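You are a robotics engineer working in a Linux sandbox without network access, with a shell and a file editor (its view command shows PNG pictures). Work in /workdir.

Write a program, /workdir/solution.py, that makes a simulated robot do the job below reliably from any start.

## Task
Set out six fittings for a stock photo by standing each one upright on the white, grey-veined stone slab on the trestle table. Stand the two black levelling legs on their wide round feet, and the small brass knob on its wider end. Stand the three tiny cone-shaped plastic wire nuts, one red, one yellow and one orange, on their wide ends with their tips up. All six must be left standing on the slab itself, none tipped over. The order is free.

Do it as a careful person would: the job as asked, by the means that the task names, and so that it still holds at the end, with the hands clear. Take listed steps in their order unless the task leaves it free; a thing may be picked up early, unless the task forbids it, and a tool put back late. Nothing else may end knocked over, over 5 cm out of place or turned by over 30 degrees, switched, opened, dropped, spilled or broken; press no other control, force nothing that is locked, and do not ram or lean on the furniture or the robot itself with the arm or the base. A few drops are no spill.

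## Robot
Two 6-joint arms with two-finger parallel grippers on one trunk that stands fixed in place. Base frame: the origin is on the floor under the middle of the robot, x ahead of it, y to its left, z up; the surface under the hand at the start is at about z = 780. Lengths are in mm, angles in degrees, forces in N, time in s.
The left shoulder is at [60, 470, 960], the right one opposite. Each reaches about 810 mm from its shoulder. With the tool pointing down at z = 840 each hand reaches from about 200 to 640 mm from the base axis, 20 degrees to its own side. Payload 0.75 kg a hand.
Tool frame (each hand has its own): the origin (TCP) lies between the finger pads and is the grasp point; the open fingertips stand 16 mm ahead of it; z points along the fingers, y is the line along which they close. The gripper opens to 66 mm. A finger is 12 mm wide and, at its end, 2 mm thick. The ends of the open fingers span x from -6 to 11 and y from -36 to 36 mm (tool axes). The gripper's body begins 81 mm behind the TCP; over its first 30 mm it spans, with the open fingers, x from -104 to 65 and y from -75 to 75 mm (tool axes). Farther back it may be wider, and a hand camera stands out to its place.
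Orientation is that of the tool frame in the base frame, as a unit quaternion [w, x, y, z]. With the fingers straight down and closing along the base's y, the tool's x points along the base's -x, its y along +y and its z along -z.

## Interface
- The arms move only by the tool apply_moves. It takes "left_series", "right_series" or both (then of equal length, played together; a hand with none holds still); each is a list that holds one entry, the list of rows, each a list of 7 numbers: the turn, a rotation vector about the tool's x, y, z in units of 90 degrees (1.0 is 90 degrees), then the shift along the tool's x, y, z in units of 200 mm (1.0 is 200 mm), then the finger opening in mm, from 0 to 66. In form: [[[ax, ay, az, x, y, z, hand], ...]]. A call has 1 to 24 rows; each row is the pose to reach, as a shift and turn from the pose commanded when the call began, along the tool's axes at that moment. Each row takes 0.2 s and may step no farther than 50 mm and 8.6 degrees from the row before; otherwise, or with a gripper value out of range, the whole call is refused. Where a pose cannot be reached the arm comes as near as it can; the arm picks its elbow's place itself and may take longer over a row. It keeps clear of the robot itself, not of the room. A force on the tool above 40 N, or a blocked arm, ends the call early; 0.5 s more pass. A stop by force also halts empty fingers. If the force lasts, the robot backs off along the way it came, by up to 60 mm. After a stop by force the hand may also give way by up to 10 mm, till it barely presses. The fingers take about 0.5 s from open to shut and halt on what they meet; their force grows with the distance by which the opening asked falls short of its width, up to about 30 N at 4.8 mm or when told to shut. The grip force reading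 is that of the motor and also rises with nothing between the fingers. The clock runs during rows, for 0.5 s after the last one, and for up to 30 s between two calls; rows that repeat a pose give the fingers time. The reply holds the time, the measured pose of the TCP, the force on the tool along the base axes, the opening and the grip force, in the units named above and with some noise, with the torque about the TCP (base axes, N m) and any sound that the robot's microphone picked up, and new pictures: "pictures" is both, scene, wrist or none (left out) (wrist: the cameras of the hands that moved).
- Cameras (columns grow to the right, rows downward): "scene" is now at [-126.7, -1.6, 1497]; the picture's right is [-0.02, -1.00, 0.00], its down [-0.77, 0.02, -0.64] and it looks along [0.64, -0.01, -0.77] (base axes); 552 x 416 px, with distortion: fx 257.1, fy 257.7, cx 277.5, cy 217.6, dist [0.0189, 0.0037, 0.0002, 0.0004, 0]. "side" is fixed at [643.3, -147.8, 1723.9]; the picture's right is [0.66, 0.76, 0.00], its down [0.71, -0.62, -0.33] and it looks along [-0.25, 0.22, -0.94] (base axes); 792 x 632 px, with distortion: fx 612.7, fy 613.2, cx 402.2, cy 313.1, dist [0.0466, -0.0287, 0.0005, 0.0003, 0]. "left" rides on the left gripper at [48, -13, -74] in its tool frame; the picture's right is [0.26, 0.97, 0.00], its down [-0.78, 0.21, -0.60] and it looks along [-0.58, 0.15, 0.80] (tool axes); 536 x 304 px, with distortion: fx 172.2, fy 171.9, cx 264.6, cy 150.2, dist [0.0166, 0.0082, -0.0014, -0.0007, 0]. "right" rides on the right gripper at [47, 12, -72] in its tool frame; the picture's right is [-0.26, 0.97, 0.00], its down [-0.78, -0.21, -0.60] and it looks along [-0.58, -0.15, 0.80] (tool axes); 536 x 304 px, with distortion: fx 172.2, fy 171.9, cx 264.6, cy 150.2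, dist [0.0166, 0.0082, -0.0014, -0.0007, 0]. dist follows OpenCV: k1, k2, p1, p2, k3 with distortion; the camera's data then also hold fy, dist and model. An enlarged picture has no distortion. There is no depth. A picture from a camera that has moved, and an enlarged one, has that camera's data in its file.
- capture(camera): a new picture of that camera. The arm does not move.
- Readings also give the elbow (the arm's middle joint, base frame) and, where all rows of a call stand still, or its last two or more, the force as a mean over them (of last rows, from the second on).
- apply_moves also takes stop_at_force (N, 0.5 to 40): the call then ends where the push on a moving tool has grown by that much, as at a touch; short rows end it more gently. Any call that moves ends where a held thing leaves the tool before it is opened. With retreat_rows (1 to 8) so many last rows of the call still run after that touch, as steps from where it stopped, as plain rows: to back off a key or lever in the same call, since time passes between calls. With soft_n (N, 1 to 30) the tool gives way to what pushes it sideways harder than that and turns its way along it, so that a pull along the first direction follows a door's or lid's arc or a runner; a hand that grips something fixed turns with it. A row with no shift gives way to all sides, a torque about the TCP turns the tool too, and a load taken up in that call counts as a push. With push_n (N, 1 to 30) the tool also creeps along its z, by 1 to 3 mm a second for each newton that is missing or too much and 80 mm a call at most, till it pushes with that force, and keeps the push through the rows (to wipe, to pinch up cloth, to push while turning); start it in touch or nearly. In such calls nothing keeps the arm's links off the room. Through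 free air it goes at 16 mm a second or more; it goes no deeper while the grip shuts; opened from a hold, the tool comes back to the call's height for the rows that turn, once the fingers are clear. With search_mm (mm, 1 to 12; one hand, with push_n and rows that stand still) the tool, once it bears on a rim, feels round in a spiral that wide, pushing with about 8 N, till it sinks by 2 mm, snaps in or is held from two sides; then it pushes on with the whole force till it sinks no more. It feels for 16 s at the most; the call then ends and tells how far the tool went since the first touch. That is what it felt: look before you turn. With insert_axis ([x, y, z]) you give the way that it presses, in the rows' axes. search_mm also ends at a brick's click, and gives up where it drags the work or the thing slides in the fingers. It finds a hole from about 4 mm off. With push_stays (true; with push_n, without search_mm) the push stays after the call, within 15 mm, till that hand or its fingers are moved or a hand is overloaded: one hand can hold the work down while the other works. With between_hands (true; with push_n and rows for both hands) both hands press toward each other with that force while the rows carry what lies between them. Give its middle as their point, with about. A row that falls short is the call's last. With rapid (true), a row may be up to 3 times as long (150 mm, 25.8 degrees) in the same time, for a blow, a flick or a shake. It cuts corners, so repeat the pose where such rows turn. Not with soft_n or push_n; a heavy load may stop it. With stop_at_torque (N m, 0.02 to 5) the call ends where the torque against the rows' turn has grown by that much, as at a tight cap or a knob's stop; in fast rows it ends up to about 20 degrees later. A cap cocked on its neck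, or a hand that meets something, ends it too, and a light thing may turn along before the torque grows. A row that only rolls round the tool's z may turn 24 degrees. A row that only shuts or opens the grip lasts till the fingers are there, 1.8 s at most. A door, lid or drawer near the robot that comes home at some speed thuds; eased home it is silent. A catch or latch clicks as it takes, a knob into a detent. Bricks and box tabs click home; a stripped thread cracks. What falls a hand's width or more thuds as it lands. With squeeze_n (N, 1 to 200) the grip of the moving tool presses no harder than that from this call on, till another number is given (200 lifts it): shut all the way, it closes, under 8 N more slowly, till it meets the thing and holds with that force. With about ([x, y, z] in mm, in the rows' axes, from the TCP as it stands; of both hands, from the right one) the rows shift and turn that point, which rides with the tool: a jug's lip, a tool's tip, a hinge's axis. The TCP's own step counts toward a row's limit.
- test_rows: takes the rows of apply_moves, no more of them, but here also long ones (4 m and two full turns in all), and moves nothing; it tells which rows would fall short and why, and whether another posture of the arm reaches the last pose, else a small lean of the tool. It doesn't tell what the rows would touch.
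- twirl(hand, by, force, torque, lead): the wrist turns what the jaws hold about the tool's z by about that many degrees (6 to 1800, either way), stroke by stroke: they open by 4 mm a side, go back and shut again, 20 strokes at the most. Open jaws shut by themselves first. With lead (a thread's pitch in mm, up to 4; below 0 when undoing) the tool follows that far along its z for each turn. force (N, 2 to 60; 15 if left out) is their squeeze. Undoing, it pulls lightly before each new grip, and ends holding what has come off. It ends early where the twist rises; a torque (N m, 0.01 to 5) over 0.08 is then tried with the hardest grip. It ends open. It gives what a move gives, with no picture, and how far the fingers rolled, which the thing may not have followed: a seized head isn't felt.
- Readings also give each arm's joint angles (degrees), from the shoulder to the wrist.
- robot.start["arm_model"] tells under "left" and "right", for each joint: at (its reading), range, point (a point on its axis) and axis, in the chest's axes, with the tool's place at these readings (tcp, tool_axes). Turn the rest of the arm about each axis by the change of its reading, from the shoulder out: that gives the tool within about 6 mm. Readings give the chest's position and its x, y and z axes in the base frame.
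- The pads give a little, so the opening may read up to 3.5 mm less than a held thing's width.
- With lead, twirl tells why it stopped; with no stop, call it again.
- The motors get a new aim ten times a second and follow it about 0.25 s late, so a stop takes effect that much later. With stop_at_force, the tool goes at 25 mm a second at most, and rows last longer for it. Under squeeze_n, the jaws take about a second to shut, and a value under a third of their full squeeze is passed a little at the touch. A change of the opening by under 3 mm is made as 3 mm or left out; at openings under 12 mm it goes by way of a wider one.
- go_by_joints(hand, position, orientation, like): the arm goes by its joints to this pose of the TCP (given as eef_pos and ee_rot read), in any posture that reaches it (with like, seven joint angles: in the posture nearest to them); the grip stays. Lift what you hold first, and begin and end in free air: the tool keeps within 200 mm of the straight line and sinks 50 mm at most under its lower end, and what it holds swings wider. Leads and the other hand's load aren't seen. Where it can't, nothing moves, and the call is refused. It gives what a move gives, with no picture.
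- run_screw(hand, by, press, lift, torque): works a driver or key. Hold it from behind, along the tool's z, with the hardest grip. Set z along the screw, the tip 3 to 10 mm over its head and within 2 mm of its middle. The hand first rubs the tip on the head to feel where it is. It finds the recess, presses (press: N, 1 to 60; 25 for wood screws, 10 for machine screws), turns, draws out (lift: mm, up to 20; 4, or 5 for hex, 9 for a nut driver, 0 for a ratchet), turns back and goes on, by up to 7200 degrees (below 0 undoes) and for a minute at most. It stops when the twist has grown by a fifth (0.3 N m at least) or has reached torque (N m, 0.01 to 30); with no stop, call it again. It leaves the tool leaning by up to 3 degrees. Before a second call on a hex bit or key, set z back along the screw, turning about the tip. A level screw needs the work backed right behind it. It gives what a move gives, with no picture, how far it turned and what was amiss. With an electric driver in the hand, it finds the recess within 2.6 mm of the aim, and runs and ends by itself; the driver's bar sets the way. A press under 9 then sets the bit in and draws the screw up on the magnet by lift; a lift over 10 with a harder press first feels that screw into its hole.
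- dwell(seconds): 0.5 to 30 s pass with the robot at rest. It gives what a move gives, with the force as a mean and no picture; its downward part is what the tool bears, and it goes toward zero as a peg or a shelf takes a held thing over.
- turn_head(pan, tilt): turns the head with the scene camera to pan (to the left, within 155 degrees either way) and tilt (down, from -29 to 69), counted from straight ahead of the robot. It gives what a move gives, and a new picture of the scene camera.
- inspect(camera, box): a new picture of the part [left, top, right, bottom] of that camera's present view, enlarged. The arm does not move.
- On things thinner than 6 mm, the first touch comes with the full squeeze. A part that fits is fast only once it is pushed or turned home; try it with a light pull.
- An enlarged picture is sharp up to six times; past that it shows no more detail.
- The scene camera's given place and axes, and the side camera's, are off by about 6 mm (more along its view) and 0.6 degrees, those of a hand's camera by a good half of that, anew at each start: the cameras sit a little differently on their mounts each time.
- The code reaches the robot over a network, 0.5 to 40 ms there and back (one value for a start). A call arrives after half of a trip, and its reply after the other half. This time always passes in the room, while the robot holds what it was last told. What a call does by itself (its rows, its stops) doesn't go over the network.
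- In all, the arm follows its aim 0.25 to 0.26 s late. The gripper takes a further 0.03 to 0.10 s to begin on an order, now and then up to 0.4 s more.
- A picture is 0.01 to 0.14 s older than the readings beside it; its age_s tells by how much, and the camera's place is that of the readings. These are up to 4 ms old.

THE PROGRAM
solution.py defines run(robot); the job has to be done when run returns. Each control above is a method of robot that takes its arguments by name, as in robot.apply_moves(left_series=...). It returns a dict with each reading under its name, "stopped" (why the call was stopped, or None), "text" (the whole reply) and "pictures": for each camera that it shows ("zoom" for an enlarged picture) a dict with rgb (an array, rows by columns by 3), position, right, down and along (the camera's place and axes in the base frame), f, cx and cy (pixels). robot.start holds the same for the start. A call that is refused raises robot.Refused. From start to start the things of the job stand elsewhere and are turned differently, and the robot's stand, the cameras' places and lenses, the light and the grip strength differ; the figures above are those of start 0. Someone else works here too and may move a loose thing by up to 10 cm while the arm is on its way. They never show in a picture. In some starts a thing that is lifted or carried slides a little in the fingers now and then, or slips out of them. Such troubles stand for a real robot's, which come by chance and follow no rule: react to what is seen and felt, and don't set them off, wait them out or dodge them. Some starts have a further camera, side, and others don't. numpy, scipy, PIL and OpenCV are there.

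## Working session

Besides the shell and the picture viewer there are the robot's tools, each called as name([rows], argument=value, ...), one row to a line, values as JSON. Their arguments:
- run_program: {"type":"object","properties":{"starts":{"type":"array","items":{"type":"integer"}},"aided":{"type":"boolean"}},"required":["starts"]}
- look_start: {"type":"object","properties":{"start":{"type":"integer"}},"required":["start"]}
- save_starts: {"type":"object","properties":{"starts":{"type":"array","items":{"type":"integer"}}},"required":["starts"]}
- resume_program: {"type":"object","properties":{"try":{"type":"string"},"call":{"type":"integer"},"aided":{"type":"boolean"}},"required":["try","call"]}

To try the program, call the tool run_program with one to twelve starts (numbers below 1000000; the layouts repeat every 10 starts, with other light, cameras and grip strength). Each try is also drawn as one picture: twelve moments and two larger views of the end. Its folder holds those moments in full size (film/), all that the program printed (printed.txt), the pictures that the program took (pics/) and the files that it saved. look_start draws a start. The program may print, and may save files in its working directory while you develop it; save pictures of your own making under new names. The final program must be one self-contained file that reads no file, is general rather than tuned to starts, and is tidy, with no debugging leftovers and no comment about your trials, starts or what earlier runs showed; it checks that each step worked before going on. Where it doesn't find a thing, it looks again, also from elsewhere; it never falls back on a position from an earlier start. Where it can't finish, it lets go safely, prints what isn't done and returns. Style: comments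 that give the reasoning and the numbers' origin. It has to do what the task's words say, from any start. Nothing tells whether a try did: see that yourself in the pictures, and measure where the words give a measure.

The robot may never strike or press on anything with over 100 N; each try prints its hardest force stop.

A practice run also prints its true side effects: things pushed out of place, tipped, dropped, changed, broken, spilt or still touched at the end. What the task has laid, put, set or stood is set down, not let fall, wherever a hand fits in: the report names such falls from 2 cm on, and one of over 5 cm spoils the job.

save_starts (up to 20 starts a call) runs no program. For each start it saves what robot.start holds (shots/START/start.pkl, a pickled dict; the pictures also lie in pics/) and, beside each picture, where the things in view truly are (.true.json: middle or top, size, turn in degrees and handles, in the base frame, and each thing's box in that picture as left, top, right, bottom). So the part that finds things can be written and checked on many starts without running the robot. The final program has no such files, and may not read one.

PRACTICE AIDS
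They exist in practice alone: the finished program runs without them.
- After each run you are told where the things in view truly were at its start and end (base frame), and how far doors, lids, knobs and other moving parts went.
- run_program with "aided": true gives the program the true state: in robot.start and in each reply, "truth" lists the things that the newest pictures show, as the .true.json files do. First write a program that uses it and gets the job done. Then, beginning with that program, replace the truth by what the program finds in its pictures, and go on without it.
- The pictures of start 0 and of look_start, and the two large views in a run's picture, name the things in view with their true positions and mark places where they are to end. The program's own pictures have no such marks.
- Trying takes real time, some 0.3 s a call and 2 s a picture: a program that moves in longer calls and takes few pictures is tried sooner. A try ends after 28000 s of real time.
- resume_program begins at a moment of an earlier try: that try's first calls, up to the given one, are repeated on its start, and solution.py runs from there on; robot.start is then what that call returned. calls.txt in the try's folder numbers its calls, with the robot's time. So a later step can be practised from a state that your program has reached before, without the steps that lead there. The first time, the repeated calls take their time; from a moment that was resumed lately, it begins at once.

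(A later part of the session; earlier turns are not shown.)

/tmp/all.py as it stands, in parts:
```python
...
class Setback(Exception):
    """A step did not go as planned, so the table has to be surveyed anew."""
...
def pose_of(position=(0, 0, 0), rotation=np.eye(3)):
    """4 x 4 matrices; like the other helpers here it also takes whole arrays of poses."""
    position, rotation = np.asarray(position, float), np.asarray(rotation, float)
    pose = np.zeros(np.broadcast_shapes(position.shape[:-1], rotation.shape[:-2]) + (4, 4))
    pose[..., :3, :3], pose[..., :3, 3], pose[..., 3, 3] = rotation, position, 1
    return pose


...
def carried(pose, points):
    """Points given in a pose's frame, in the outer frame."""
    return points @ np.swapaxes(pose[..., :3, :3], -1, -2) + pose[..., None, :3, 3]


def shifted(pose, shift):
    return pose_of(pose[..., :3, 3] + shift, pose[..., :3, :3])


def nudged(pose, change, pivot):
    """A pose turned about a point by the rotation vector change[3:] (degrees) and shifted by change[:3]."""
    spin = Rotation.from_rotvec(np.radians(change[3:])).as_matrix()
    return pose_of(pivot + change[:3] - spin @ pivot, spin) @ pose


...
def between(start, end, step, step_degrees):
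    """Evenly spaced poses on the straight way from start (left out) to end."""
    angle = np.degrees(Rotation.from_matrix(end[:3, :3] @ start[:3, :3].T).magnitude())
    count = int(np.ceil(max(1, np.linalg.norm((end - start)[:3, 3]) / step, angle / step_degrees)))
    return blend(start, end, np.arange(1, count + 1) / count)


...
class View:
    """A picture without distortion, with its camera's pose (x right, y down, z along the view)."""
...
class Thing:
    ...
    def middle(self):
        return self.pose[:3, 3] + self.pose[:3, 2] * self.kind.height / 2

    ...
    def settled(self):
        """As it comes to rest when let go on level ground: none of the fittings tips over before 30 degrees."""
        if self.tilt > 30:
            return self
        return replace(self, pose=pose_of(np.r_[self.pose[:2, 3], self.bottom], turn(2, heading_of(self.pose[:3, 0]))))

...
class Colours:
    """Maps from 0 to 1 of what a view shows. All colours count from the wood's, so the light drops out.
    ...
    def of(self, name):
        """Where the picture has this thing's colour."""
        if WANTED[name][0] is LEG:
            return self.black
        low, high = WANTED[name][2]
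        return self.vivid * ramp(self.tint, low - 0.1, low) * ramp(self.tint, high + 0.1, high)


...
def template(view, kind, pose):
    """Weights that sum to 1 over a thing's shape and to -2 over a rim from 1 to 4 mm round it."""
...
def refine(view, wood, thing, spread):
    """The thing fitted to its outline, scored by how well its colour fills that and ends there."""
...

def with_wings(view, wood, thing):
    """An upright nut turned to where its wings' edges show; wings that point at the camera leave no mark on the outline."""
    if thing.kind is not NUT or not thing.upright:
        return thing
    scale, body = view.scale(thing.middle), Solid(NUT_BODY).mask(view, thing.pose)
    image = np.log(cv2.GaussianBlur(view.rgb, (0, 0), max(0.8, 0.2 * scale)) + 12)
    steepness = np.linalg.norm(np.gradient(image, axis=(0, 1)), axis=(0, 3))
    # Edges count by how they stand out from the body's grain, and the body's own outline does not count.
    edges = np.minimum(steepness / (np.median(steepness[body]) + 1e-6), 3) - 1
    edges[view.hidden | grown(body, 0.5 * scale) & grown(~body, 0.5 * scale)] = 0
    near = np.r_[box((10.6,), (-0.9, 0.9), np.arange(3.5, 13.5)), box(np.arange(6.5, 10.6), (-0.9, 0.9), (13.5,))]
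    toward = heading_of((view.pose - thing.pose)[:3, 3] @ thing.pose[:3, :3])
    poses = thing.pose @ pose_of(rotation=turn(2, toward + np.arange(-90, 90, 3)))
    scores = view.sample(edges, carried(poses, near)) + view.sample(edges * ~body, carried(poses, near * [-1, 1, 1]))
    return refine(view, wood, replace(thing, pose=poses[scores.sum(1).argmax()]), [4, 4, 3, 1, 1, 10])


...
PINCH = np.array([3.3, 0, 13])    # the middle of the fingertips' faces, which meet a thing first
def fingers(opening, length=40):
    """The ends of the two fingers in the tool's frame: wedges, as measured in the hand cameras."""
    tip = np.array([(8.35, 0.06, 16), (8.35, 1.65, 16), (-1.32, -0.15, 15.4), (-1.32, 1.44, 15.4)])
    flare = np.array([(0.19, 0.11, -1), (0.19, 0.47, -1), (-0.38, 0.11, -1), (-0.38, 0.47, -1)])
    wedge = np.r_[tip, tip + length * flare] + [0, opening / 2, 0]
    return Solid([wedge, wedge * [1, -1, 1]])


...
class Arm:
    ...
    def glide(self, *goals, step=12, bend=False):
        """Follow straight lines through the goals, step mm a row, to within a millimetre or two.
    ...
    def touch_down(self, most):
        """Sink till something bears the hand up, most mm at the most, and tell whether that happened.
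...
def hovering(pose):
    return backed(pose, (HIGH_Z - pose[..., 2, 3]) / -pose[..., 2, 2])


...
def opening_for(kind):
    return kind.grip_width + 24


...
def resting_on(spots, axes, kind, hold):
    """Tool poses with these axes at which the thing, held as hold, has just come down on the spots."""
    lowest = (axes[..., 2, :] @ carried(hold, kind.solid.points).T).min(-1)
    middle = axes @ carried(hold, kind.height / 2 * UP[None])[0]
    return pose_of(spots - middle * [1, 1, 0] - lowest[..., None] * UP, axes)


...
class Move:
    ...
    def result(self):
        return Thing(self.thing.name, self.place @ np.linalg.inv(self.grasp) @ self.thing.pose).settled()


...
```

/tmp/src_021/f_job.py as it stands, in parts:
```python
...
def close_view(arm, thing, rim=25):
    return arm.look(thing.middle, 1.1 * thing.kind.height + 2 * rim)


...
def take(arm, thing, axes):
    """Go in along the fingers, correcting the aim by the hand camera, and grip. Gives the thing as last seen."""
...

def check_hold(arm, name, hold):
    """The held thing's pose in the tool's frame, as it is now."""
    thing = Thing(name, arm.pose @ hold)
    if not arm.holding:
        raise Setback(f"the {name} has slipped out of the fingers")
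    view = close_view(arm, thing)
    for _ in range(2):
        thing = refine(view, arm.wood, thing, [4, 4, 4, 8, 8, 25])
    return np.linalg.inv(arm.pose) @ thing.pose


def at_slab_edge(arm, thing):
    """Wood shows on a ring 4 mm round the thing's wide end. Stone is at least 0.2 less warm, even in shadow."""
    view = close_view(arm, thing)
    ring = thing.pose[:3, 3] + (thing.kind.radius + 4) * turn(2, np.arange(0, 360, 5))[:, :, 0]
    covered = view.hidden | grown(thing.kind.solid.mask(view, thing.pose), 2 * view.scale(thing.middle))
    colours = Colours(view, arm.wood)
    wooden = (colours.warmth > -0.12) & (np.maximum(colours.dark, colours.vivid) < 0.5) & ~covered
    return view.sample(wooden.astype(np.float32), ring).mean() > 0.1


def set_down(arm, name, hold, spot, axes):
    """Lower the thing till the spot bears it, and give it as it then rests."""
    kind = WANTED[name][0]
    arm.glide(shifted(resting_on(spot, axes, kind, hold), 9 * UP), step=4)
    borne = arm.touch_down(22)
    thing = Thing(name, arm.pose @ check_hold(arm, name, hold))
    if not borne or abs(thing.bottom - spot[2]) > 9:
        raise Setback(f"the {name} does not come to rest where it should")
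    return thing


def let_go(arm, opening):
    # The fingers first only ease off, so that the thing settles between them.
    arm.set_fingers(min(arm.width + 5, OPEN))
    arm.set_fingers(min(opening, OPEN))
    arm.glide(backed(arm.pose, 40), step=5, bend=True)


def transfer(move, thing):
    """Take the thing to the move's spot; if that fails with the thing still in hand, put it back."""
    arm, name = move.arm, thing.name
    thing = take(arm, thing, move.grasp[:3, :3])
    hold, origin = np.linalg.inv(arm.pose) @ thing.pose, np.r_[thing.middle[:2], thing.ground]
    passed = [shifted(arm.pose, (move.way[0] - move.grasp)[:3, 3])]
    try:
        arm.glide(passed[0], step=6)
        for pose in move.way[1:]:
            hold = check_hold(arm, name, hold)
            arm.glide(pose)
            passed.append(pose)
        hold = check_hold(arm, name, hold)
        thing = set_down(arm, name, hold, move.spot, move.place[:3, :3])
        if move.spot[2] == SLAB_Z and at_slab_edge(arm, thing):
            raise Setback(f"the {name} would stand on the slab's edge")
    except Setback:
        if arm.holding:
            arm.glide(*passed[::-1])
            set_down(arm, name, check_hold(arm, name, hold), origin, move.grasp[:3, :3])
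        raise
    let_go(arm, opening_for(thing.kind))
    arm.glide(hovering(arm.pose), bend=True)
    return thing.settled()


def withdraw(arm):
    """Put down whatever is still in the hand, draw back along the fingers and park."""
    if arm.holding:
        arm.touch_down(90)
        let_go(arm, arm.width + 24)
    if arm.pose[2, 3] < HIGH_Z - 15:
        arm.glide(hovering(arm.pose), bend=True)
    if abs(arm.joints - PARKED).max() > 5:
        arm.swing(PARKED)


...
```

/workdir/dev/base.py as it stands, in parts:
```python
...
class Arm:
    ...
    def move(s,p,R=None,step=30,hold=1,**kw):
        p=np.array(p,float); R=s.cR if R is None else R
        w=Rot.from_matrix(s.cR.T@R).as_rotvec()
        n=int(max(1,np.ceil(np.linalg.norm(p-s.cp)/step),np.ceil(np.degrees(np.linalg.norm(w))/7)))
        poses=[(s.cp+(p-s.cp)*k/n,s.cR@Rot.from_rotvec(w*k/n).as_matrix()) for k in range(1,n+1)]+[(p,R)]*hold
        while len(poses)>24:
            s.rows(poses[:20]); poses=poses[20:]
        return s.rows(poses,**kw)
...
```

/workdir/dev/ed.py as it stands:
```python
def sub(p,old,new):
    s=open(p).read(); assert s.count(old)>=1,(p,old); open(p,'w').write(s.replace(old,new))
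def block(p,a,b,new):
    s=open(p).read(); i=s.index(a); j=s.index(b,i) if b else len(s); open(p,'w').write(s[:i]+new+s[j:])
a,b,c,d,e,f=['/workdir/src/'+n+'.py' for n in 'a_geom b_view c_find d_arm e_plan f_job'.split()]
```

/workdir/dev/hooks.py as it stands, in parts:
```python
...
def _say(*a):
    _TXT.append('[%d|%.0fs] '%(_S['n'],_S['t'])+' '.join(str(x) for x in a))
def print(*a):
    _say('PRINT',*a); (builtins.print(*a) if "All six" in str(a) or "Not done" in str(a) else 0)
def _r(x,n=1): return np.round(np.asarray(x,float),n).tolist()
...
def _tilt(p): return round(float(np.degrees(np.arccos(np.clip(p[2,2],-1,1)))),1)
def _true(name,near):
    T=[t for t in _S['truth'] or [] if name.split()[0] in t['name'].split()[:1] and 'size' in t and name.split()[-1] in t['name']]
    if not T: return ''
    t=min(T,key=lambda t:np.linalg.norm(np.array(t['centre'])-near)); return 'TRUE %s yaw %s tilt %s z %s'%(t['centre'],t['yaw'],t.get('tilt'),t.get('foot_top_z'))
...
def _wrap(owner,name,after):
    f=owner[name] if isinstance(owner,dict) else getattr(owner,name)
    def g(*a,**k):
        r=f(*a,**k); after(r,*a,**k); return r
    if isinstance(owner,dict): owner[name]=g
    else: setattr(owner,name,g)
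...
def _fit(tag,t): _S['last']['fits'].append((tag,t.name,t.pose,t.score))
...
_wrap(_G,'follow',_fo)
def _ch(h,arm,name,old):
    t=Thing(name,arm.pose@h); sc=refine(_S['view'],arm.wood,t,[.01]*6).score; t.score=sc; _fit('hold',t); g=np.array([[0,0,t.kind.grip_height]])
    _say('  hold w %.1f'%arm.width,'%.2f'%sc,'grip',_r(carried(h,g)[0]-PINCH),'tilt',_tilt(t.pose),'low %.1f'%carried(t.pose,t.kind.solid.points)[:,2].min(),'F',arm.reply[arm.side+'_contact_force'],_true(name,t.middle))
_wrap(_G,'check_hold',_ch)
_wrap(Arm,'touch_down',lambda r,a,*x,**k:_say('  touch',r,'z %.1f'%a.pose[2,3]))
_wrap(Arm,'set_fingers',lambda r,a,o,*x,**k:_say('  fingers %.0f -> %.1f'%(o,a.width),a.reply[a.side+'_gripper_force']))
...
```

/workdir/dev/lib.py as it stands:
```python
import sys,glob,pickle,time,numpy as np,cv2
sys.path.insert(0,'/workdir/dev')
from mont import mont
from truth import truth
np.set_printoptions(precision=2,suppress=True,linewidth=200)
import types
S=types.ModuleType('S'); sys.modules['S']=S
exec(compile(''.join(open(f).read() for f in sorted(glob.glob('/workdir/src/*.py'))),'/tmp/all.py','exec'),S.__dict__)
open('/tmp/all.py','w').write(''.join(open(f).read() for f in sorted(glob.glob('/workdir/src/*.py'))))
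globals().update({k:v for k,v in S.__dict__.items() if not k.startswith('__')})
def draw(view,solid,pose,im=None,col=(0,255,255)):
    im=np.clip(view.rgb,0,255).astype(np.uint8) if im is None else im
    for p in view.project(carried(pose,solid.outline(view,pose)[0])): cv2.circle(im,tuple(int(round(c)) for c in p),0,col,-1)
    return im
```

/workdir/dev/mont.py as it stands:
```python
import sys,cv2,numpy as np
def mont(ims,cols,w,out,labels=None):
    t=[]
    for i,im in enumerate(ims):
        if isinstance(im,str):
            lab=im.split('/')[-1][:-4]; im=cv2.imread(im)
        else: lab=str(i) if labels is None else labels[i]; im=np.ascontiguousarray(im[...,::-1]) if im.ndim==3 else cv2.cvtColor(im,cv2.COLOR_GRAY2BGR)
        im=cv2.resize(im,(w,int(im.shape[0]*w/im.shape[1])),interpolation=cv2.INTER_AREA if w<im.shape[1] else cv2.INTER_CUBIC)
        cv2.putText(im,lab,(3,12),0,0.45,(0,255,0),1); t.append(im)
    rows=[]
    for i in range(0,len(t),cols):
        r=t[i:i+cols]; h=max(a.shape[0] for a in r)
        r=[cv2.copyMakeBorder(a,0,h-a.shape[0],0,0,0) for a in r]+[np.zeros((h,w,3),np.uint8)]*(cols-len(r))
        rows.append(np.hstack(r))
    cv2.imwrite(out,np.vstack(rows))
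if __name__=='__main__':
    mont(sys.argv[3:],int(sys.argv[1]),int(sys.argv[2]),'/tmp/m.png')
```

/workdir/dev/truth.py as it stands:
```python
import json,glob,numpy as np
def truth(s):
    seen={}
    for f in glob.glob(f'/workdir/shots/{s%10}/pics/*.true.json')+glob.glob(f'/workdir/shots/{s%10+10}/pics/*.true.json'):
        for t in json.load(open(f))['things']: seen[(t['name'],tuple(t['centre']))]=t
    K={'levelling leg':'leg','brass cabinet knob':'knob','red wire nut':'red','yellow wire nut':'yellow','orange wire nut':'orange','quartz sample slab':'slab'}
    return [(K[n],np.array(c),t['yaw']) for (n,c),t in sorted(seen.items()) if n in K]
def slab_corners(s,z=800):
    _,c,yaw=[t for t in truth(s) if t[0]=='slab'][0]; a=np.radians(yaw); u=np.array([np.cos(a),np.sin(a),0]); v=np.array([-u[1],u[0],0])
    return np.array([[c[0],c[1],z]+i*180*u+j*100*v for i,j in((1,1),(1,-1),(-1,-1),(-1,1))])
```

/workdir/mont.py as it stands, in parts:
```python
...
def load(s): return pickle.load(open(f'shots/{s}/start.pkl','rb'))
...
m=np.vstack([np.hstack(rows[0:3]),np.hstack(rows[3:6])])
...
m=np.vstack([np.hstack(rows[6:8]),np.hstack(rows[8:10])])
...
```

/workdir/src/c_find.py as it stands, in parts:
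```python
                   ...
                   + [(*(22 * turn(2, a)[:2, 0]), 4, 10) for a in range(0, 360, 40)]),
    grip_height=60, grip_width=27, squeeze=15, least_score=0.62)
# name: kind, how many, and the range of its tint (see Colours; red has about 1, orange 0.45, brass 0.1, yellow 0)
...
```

View /tmp/m.png

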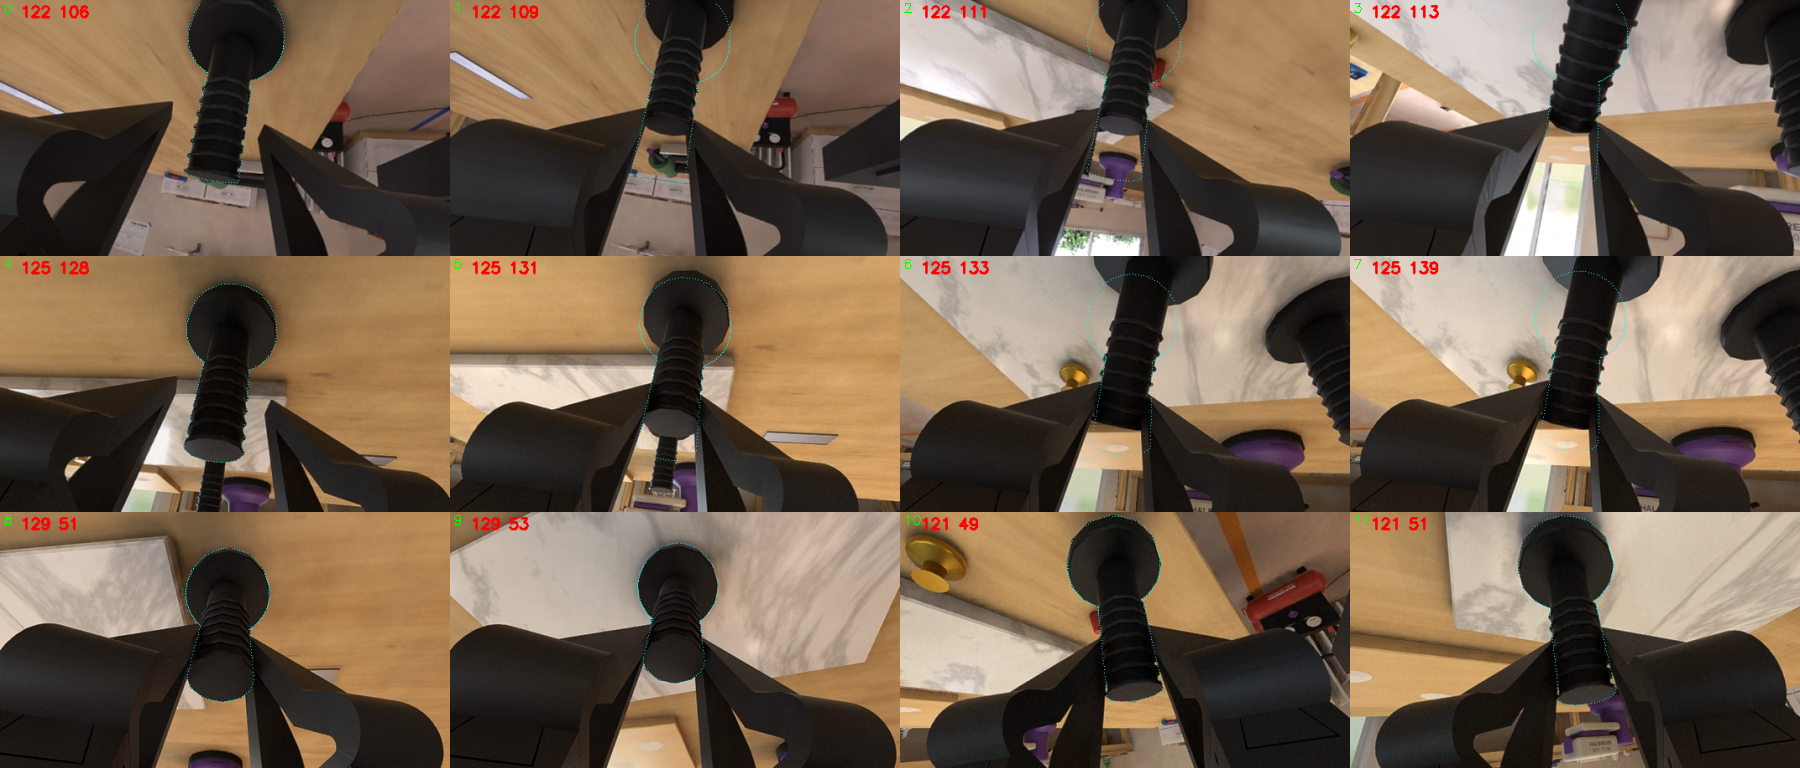

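```bash
cd /workdir && PYTHONPATH=dev python3 - <<'EOF'
from ed import *
sub(c,'''def with_wings(view, wood, thing):''','''def in_fingers(view, wood, thing, pinch, jaws):
    """A held thing fitted anew. It may have slid along its axis, or swung about the line between the fingertips."""
    def fitted(pose):
        seen = replace(thing, pose=pose)
        for _ in range(3):
            seen = refine(view, wood, seen, [4, 4, 4, 8, 8, 25])
        return seen

    kind, axis, seen = thing.kind, thing.pose[:3, 2], fitted(thing.pose)
    if seen.score > 0.8:    # nine fits in ten of a thing that has not moved are that good
        return seen
    patch, now = Colours(view, wood).of(thing.name), (pinch - thing.pose[:3, 3]) @ axis
    guesses = [nudged(shifted(thing.pose, (now - height) * axis), np.r_[0, 0, 0, swing * jaws], pinch)
               for height in np.linspace(0.8 * kind.grip_height, kind.height, 8) for swing in range(-60, 61, 10)]
    guesses.sort(key=lambda pose: -(template(view, kind, pose) * patch).sum())
    moved = max((fitted(pose) for pose in guesses[:3]), key=lambda other: other.score)
    return moved if moved.score > seen.score + 0.1 else seen


def with_wings(view, wood, thing):''')
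EOF
cat > dev/t_slide.py <<'EOF'
"""re-run the in-hand check on logged pictures"""
from lib import *
ims=[]; sc={}
for f in sorted(sum((glob.glob(f'/workdir/runs/{a}*/log.pkl') for a in sys.argv[1:]),[])):
    hold=None
    for e in pickle.load(open(f,'rb')):
        if e['k']!='look' or not e['fits']: continue
        tag,name,pose,score=e['fits'][-1]; inv=np.linalg.inv(e['pose'])
        if tag=='follow': hold=inv@pose
        if tag!='hold' or hold is None: continue
        v=View(*e['view']); pinch=carried(e['pose'],PINCH[None])[0]; t0=time.time()
        t=in_fingers(v,e['wood'],Thing(name,e['pose']@hold),pinch,e['pose'][:3,1]); hold=inv@t.pose
        o=Thing(name,pose); ang=np.degrees(np.arccos(np.clip(pose[:3,2]@t.pose[:3,2],-1,1)))
        sc.setdefault(name.split()[-1],[]).append(t.score)
        if np.linalg.norm(o.middle-t.middle)>3 or ang>8:
            print(f.split('/')[-2],e['n'],name,'old %.2f new %.2f'%(score,t.score),'bottom %.1f -> %.1f'%(o.bottom,t.bottom),'tilt %.0f -> %.0f'%(o.tilt,t.tilt),'at %.0f'%((pinch-t.pose[:3,3])@t.pose[:3,2]),'%.1fs'%(time.time()-t0),flush=True)
            im=draw(v,t.kind.solid,t.pose); cv2.putText(im,'%s %d'%(f.split('/')[-2][-3:],e['n']),(24,20),0,0.6,(255,0,0),2); ims.append(im)
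for k,v in sc.items(): print(k,len(v),np.percentile(v,[0,1,5,10,50]).round(2))
if ims: mont(ims[:24],4,400,'/tmp/m.png')
EOF
OMP_NUM_THREADS=1 python3 dev/t_slide.py 017 018 019 020 021
```

```text
017_start2 538 orange wire nut old 0.76 new 0.74 bottom 794.8 -> 789.1 tilt 1 -> 13 at 8 0.5s
017_start3 52 yellow wire nut old 0.91 new 0.96 bottom 789.1 -> 785.1 tilt 3 -> 8 at 13 0.1s
017_start7 320 yellow wire nut old 0.92 new 0.93 bottom 790.8 -> 789.0 tilt 6 -> 5 at 16 0.0s
017_start7 356 yellow wire nut old 0.71 new 0.87 bottom 797.1 -> 794.4 tilt 2 -> 22 at 10 0.6s
017_start7 430 yellow wire nut old 0.54 new 0.73 bottom 796.5 -> 792.5 tilt 1 -> 65 at 9 0.6s
017_start8 125 yellow wire nut old 0.76 new 0.88 bottom 794.0 -> 787.6 tilt 1 -> 15 at 14 0.6s
017_start8 222 yellow wire nut old 0.69 new 0.81 bottom 795.5 -> 789.4 tilt 1 -> 17 at 8 0.6s
017_start8 279 yellow wire nut old 0.83 new 0.82 bottom 795.5 -> 799.1 tilt 2 -> 6 at 1 0.1s
017_start8 357 orange wire nut old 0.76 new 0.91 bottom 795.4 -> 787.0 tilt 1 -> 17 at 13 0.5s
018_start102 175 brass knob old 0.83 new 0.80 bottom 813.6 -> 816.7 tilt 6 -> 1 at 22 0.1s
018_start103 280 brass knob old 0.61 new 0.73 bottom 811.5 -> 806.7 tilt 2 -> 55 at 20 0.7s
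018_start103 282 brass knob old 0.83 new 0.89 bottom 816.1 -> 807.2 tilt 3 -> 56 at 17 0.1s
018_start103 292 brass knob old 0.91 new 0.87 bottom 798.9 -> 790.3 tilt 4 -> 57 at 17 0.1s
018_start105 134 yellow wire nut old 0.74 new 0.95 bottom 820.6 -> 812.7 tilt 4 -> 19 at 12 0.5s
018_start107 230 orange wire nut old 0.76 new 0.89 bottom 816.6 -> 810.1 tilt 1 -> 16 at 12 0.5s
018_start108 99 yellow wire nut old 0.61 new 0.72 bottom 816.4 -> 810.7 tilt 1 -> 17 at 13 0.6s
019_start112 203 orange wire nut old 0.78 new 0.90 bottom 816.9 -> 809.9 tilt 1 -> 16 at 13 0.6s
019_start118 366 brass knob old 0.86 new 0.94 bottom 816.6 -> 816.9 tilt 100 -> 93 at 13 0.1s
020_start118 328 orange wire nut old 0.80 new 0.91 bottom 816.8 -> 810.1 tilt 2 -> 15 at 14 0.6s
020_start118 376 red wire nut old 0.46 new 0.90 bottom 798.6 -> 799.0 tilt 16 -> 14 at 5 0.7s
021_start122 109 levelling leg old 0.50 new 0.94 bottom 816.5 -> 786.4 tilt 1 -> 2 at 90 0.4s
021_start122 111 levelling leg old 0.43 new 0.94 bottom 812.9 -> 785.9 tilt 4 -> 2 at 89 0.1s
021_start122 113 levelling leg old 0.26 new 0.97 bottom 814.3 -> 792.6 tilt 5 -> 49 at 89 0.5s
021_start122 128 levelling leg old -0.09 new 0.98 bottom 790.7 -> 797.7 tilt 4 -> 79 at 89 1.2s
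021_start122 131 levelling leg old 0.07 new 0.87 bottom 815.3 -> 820.7 tilt 5 -> 76 at 91 0.1s
021_start122 148 levelling leg old -0.09 new 0.92 bottom 765.0 -> 778.9 tilt 6 -> 82 at 91 0.1s
021_start125 131 levelling leg old 0.39 new 0.85 bottom 812.2 -> 799.3 tilt 2 -> 1 at 74 0.4s
021_start125 133 levelling leg old 0.17 new 0.97 bottom 817.2 -> 801.3 tilt 2 -> 33 at 75 0.5s
021_start125 139 levelling leg old 0.22 new 0.95 bottom 812.3 -> 797.9 tilt 2 -> 34 at 74 0.1s
021_start125 141 levelling leg old 0.18 new 0.75 bottom 808.5 -> 794.8 tilt 5 -> 35 at 75 0.6s
021_start125 147 levelling leg old 0.22 new 0.73 bottom 790.1 -> 777.4 tilt 7 -> 35 at 75 0.6s
021_start126 185 red wire nut old 0.92 new 0.96 bottom 817.4 -> 814.1 tilt 6 -> 12 at 8 0.0s
021_start127 222 orange wire nut old 0.76 new 0.91 bottom 816.9 -> 812.9 tilt 1 -> 20 at 9 0.5s
021_start128 71 yellow wire nut old 0.64 new 0.79 bottom 815.7 -> 810.3 tilt 0 -> 18 at 11 0.6s
nut 418 [0.5  0.63 0.79 0.82 0.95]
leg 172 [0.54 0.65 0.73 0.78 0.94]
knob 95 [0.64 0.72 0.81 0.82 0.89]
```

View /tmp/m.png

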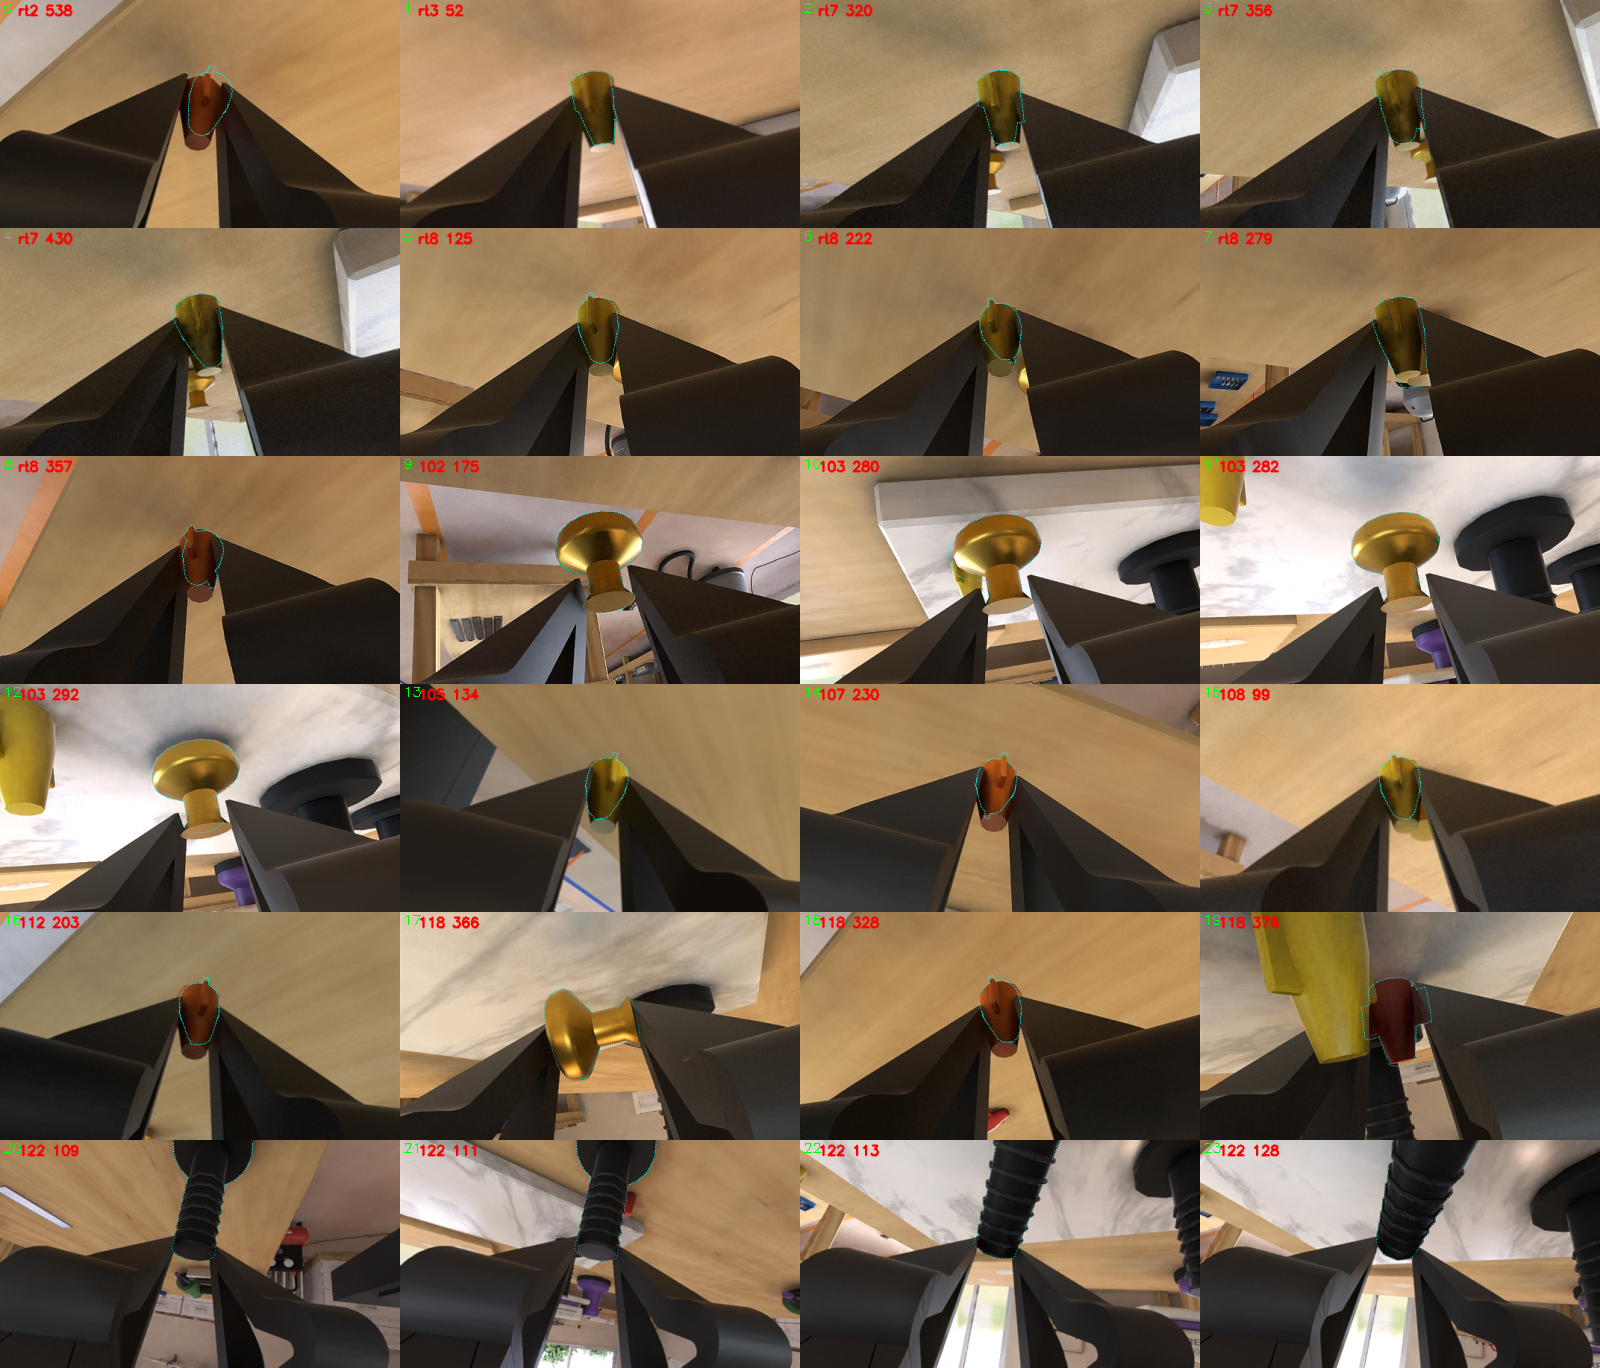

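```bash
cd /workdir && PYTHONPATH=dev python3 - <<'EOF'
from ed import *
block(c,'def in_fingers(','def with_wings(','''def in_fingers(view, wood, thing, pinch, jaws):
    """A held thing fitted anew; pinch and jaws are the middle and the direction of the line between the fingertips."""
    def fitted(pose):
        spread = [4, 4, 4, 8, 8, 25]
        return refine(view, wood, refine(view, wood, replace(thing, pose=pose), spread), spread)

    seen = fitted(thing.pose)
    # Only a leg is long enough to slide or swing out of the fit's reach and still be held.
    if thing.kind is not LEG or seen.score > 0.8:
        return seen
    axis, patch = thing.pose[:3, 2], Colours(view, wood).black
    guesses = [nudged(shifted(thing.pose, ((pinch - thing.pose[:3, 3]) @ axis - height) * axis), np.r_[0, 0, 0, swing * jaws], pinch)
               for height in np.arange(LEG.grip_height - 10, LEG.height + 1, 5) for swing in range(-60, 61, 10)]
    guesses.sort(key=lambda pose: -(template(view, LEG, pose) * patch).sum())
    moved = max((fitted(pose) for pose in guesses[:3]), key=lambda other: other.score)
    return moved if moved.score > seen.score + 0.1 else seen


''')
EOF
OMP_NUM_THREADS=1 python3 dev/t_slide.py 017 018 019 020 021; sed -n 1,80p dev/t_cases.py
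```

```text
017_start2 538 orange wire nut old 0.76 new 0.76 bottom 794.8 -> 789.8 tilt 1 -> 11 at 7 0.0s
017_start7 339 yellow wire nut old 0.92 new 0.86 bottom 791.9 -> 793.8 tilt 3 -> 2 at 12 0.1s
017_start8 279 yellow wire nut old 0.83 new 0.82 bottom 795.5 -> 799.0 tilt 2 -> 6 at 1 0.0s
018_start102 175 brass knob old 0.83 new 0.80 bottom 813.6 -> 816.7 tilt 6 -> 1 at 22 0.1s
018_start105 184 levelling leg old 0.66 new 0.79 bottom 816.9 -> 819.3 tilt 1 -> 12 at 53 0.4s
021_start122 109 levelling leg old 0.50 new 0.94 bottom 816.5 -> 786.5 tilt 1 -> 2 at 90 0.4s
021_start122 111 levelling leg old 0.43 new 0.94 bottom 812.9 -> 786.0 tilt 4 -> 2 at 89 0.0s
021_start122 113 levelling leg old 0.26 new 0.97 bottom 814.3 -> 791.9 tilt 5 -> 47 at 89 0.4s
021_start122 128 levelling leg old -0.09 new 0.98 bottom 790.7 -> 795.9 tilt 4 -> 77 at 90 1.1s
021_start122 131 levelling leg old 0.07 new 0.87 bottom 815.3 -> 820.2 tilt 5 -> 76 at 91 0.1s
021_start122 148 levelling leg old -0.09 new 0.92 bottom 765.0 -> 778.4 tilt 6 -> 82 at 92 0.1s
021_start125 131 levelling leg old 0.39 new 0.85 bottom 812.2 -> 799.3 tilt 2 -> 1 at 74 0.4s
021_start125 133 levelling leg old 0.17 new 0.97 bottom 817.2 -> 801.0 tilt 2 -> 33 at 75 0.3s
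021_start125 139 levelling leg old 0.22 new 0.95 bottom 812.3 -> 797.5 tilt 2 -> 35 at 74 0.0s
021_start125 141 levelling leg old 0.18 new 0.75 bottom 808.5 -> 794.4 tilt 5 -> 36 at 75 0.5s
021_start125 147 levelling leg old 0.22 new 0.73 bottom 790.1 -> 777.2 tilt 7 -> 36 at 75 0.5s
021_start126 185 red wire nut old 0.92 new 0.96 bottom 817.4 -> 814.3 tilt 6 -> 11 at 8 0.0s
nut 418 [0.46 0.6  0.76 0.81 0.95]
leg 172 [0.54 0.65 0.74 0.78 0.94]
knob 95 [0.61 0.64 0.81 0.82 0.9 ]
"""python3 t_cases.py MODE N : whole-job planning after one thing is disturbed"""
from t_lying import *
import collections
mode=sys.argv[1]
def make(seed):
    rng=np.random.default_rng(seed); row=SC[seed%10]
    while True:
        sc=row[rng.integers(len(row))]; todo=sc.todo()
        if mode=='prop': todo=[t for t in todo if t.kind is LEG]
        if mode=='leg': todo=[t for t in todo if t.kind is LEG]
        if mode=='inv': todo=[t for t in todo if t.kind is KNOB]
        if not todo: continue
        t=todo[rng.integers(len(todo))]
        if mode=='moved':
            a=rng.uniform(0,360); p=t.middle+turn(2,a)[:,0]*rng.uniform(40,100)
            if inside_by(sc.slab,p)>-t.kind.radius-5 or depth_in(sc.table,p[None])[0]<-45: continue
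            if len(sc.clutter) and np.linalg.norm(sc.clutter[:,:2]-p[:2],axis=1).min()<t.kind.radius+15: continue
            new=Thing(t.name,pose_of(np.r_[p[:2],TABLE_Z],t.pose[:3,:3]))
        elif mode in('lie','leg'):
            if mode=='lie' and (t.kind is LEG or any(o.kind is LEG for o in todo) and rng.random()<0.8): continue
            goal=rng.choice(sc.slab_spots(t.kind)); f=0 if rng.random()<0.3 else rng.random()
            p=t.middle*(1-f)+goal*f+np.r_[rng.normal(0,20,2),0]
            if abs(inside_by(sc.slab,p))<t.kind.height/2+3 or depth_in(sc.table,p[None])[0]<-40: continue
            new=Thing(t.name,shifted(rng.choice(resting_poses(t.kind,t.kind.rests[1 if t.kind is LEG else rng.integers(1,3)])),np.r_[p[:2],SLAB_Z if inside_by(sc.slab,p)>0 else TABLE_Z]))
            if any(np.linalg.norm((o.middle-p)[:2])<o.kind.radius+t.kind.height/2+8 for o in sc.things if o is not t): continue
        else:
            goal=rng.choice(sc.slab_spots(t.kind)); P=t.middle+np.linspace(0,1,200)[:,None]*(goal-t.middle)
            p=P[np.argmin(abs(inside_by(sc.slab,P)+(rng.uniform(10,25) if mode=='prop' else rng.uniform(20,45))))]
            out=-np.array([inside_by(sc.slab,p+d)-inside_by(sc.slab,p) for d in np.eye(3)])
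            if mode=='prop':
                tilt=rng.uniform(20,32); new=Thing(t.name,pose_of(np.r_[p[:2],TABLE_Z+29.6*np.sin(np.radians(tilt))],turn(2,heading_of(out))@turn(1,tilt)))
            else: new=Thing(t.name,shifted(resting_poses(KNOB,KNOB.rests[3])[0],np.r_[p[:2],TABLE_Z]))
        if any(np.linalg.norm((o.middle-new.middle)[:2])<o.kind.radius+t.kind.radius+(20 if mode in('prop','inv') else 3) for o in sc.things if o is not t): continue
        return replace(sc,things=sc.without(t).things+[new]),new,rng
def whole(seed):
    sc,new,rng=make(seed); t0=time.time(); staged=0; worst=12
    job=Job.__new__(Job); job.arms=arms; job.moves=[]; job.random=rng
    for _ in range(14):
        if not sc.todo(): return seed,'ok',staged,worst,new,time.time()-t0
        job.scene=sc; ch=job.next_move() or job.next_move()
        if ch is None: break
        m,margin=ch; worst=min(worst,margin); staged+=int(m.spot[2]<SLAB_Z); sc=sc.after(m)
        if len(job.moves)==len(sc.todo()) and m.spot[2]==SLAB_Z: return seed,'ok',staged,worst,new,time.time()-t0
    return seed,'NONE '+str([(t.name[:3],t.middle[:2].round().tolist(),round(t.tilt),round(float(heading_of(t.pose[:3,2])))) for t in sc.todo()]),staged,worst,new,time.time()-t0
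if __name__=='__main__':
    from multiprocessing import Pool
    with Pool(2) as P: res=P.map(whole,range(int(sys.argv[2])),1)
    print(mode,collections.Counter((r[1][:4],r[2],r[3]) for r in res),'max time %.1f'%max(r[-1] for r in res))
    for seed,how,st,w,new,dt in res:
        if how!='ok': print(seed,how,'disturbed',new.name[:3],new.middle.round(),'edge %d'%inside_by(SC[seed%10][0].slab,new.middle))
```

```bash
cd /workdir && PYTHONPATH=dev python3 - <<'EOF'
from ed import *
block(f,'def check_hold(','def at_slab_edge(','''class Load:
    """A thing between the fingers. It may slide there, so the hand camera keeps looking at it."""

    def __init__(self, arm, thing):
        self.arm, self.name, self.kind = arm, thing.name, thing.kind
        self.hold = np.linalg.inv(arm.pose) @ thing.pose    # its pose in the tool's frame
        self.passed = []

    def at(self, pose):
        return Thing(self.name, pose @ self.hold)

    def check(self):
        """The thing as it is held now."""
        if not self.arm.holding:
            raise Setback(f"the {self.name} has slipped out of the fingers")
        pose = self.arm.pose
        thing = in_fingers(close_view(self.arm, self.at(pose)), self.arm.wood, self.at(pose), pose @ pose_of(PINCH))
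        self.hold = np.linalg.inv(pose) @ thing.pose
        return thing

    def raised(self, pose):
        """The pose, raised by as much as the thing has slid down: it must not catch on the slab's edge."""
        return shifted(pose, max(CARRY_Z - self.at(pose).bottom, 0) * UP)

    def carry(self, way):
        """Go straight up, then through the way's poses."""
        # A small thing drops out before it has slid down to the slab's height, but a leg has to be watched.
        stretch = 40 if self.kind is LEG else np.inf
        self.arm.glide(self.raised(shifted(self.arm.pose, (way[0] - self.arm.pose)[2, 3] * UP)), step=6)
        self.passed = way[:1]
        for start, end in zip(way, way[1:]):
            for pose in between(start, end, stretch, np.inf):
                self.check()
                self.arm.glide(self.raised(self.arm.pose), self.raised(pose))
                self.passed = [pose] + self.passed
        return self.check()

    def set_down(self, spot, axes):
        """Lower the thing till the spot bears it, and give it as it then rests."""
        self.arm.glide(shifted(resting_on(spot, axes, self.kind, self.hold), 9 * UP), step=4)
        borne, thing = self.arm.touch_down(22), self.check()
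        if not borne or abs(thing.bottom - spot[2]) > 9:
            raise Setback(f"the {self.name} does not come to rest where it should")
        return thing


''')
block(f,'def set_down(arm, name','def let_go(','')
block(f,'def transfer(','def withdraw(','''def transfer(move, thing):
    """Take the thing to the move's spot; if that fails with the thing still in hand, put it back."""
    arm, name = move.arm, thing.name
    thing = take(arm, thing, move.grasp[:3, :3])
    load, origin = Load(arm, thing), np.r_[thing.middle[:2], thing.ground]
    try:
        if not load.carry(move.way).settled().upright and move.result.upright:
            raise Setback(f"the {name} hangs too far askew to stand")
        thing = load.set_down(move.spot, move.place[:3, :3])
        if move.spot[2] == SLAB_Z and at_slab_edge(arm, thing):
            raise Setback(f"the {name} would stand on the slab's edge")
    except Setback:
        if arm.holding and load.passed:
            load.carry(load.passed)
            load.set_down(origin, move.grasp[:3, :3])
        raise
    let_go(arm, opening_for(thing.kind))
    arm.glide(hovering(arm.pose), bend=True)
    return thing.settled()


''')
block(c,'def in_fingers(','def with_wings(','''def in_fingers(view, wood, thing, pinch):
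    """A held thing fitted anew. pinch is the frame between the fingertips, which close along its y."""
    def fitted(pose):
        spread = [4, 4, 4, 8, 8, 25]
        return refine(view, wood, refine(view, wood, replace(thing, pose=pose), spread), spread)

    seen = fitted(thing.pose)
    # Only a leg is long enough to slide along its axis, or swing, beyond the fit's reach and still be held.
    if thing.kind is not LEG or seen.score > 0.8:
        return seen
    point, axis, patch = pinch[:3, 3], thing.pose[:3, 2], Colours(view, wood).black
    slides = np.arange(LEG.grip_height - 10, LEG.height + 1, 5) - (point - thing.pose[:3, 3]) @ axis
    guesses = [nudged(shifted(thing.pose, -slide * axis), np.r_[0, 0, 0, swing * pinch[:3, 1]], point)
               for slide in slides for swing in range(-60, 61, 10)]
    guesses.sort(key=lambda pose: -(template(view, LEG, pose) * patch).sum())
    moved = max((fitted(pose) for pose in guesses[:3]), key=lambda other: other.score)
    return moved if moved.score > seen.score + 0.1 else seen


''')
sub(c,'grip_height=60, grip_width=27','grip_height=50, grip_width=27')
sub('/workdir/dev/t_slide.py',"pinch,e['pose'][:3,1])","e['pose']@pose_of(PINCH))")
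block('/workdir/dev/hooks.py','def _ch(','_wrap(Arm,\'touch_down\'','''def _ch(t,load):
    arm=load.arm; _fit('hold',t); g=np.array([[0,0,t.kind.grip_height]])
    _say('  hold w %.1f'%arm.width,'%.2f'%t.score,'grip',_r(carried(load.hold,g)[0]-PINCH),'tilt',_tilt(t.pose),'low %.1f'%t.bottom,'F',arm.reply[arm.side+'_contact_force'],_true(t.name,t.middle))
_wrap(Load,'check',_ch)
''')
EOF
sed -n '/^class Load/,/^def withdraw/p' src/f_job.py | head -5; cat dev/t_lying.py
```

```text
class Load:
    """A thing between the fingers. It may slide there, so the hand camera keeps looking at it."""

    def __init__(self, arm, thing):
        self.arm, self.name, self.kind = arm, thing.name, thing.kind
from lib import *
class R: start=pickle.load(open('/workdir/shots/0/start.pkl','rb'))
arms=[Arm(R,h) for h in ('left','right')]
def scenes():
    import os
    if os.path.exists('/tmp/scenes.pkl'): return pickle.load(open('/tmp/scenes.pkl','rb'))
    out=[]
    for s in range(10):
        L=pickle.load(open(f'/workdir/runs/009_start{s}/log.pkl','rb')); sup=[]; row=[]
        for e in L:
            if e['k']=='mosaic' and 'slab' in e:
                T=[Thing(n,p) for _,n,p,_ in e['fits']]; sup+=[t.middle for t in T]+list(carried(e['slab'],SLAB.points))
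                row.append(Scene(e['slab'],T,e['clutter'],e['bare'],cv2.convexHull(np.array(sup,np.float32)[:,:2].copy()),e['view'][1][:3,3]))
        out.append(row[2:])
    pickle.dump(out,open('/tmp/scenes.pkl','wb')); return out
def case(seed):
    rng=np.random.default_rng(seed); row=SC[seed%10]
    while True:
        sc=row[rng.integers(len(row))]; todo=sc.todo()
        if not todo: continue
        legs=[t for t in todo if t.kind is LEG]
        if legs and rng.random()<0.85: continue
        t=(legs or todo)[rng.integers(len(legs or todo))]
        goal=rng.choice(sc.slab_spots(t.kind)); f=0 if rng.random()<0.4 else rng.random()
        p=t.middle*(1-f)+goal*f+np.r_[rng.normal(0,12,2),0]
        if abs(inside_by(sc.slab,p))<t.kind.height/2+3: continue
        if any(np.linalg.norm((o.middle-p)[:2])<o.kind.radius+t.kind.height/2+8 for o in sc.things if o is not t): continue
        ly=Thing(t.name,shifted(rng.choice(resting_poses(t.kind,t.kind.rests[1 if t.kind is LEG else rng.integers(1,len(t.kind.rests))])),np.r_[p[:2],SLAB_Z if inside_by(sc.slab,p)>0 else TABLE_Z]))
        return replace(sc,things=sc.without(t).things+[ly]),ly,rng
SC=scenes()
def solve(seed):
    sc,ly,rng=case(seed); t0=time.time(); n=0
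    while True:
        for margin in (12,8,4):
            m=best_move(sc,arms,ly,sc.slab_spots(ly.kind),margin)
            if m: return seed,'direct',margin,n,ly,m,time.time()-t0
            m=staging_move(sc,arms,arms,ly,rng,margin)
            if m: return seed,'staged',margin,n,ly,m,time.time()-t0
            others=[m for m in (best_move(sc,arms,t,sc.slab_spots(t.kind),margin) for t in sc.todo() if t is not ly) if m]
            if others: sc=sc.after(others[0]); n+=1; break
        else: return seed,'NONE',0,n,ly,None,time.time()-t0
if __name__=='__main__':
    from multiprocessing import Pool
    import collections
    with Pool(2) as P: res=P.map(solve,range(int(sys.argv[1])))
    print(collections.Counter((r[1],r[2],r[3]>0) for r in res), 'max time %.1f'%max(r[-1] for r in res))
    for seed,how,mg,n,ly,m,dt in res:
        if how=='NONE' or len(sys.argv)>2: print(seed,how,mg,n,ly.name,ly.middle.round(),round(float(heading_of(ly.pose[:3,2]))),'edge %d'%inside_by(SC[seed%10][0].slab,ly.middle), m and (m.arm.side,m.arm.joints_at(m.grasp).round(),m.arm.joints_at(m.place).round(),round(m.cost,1)))
```

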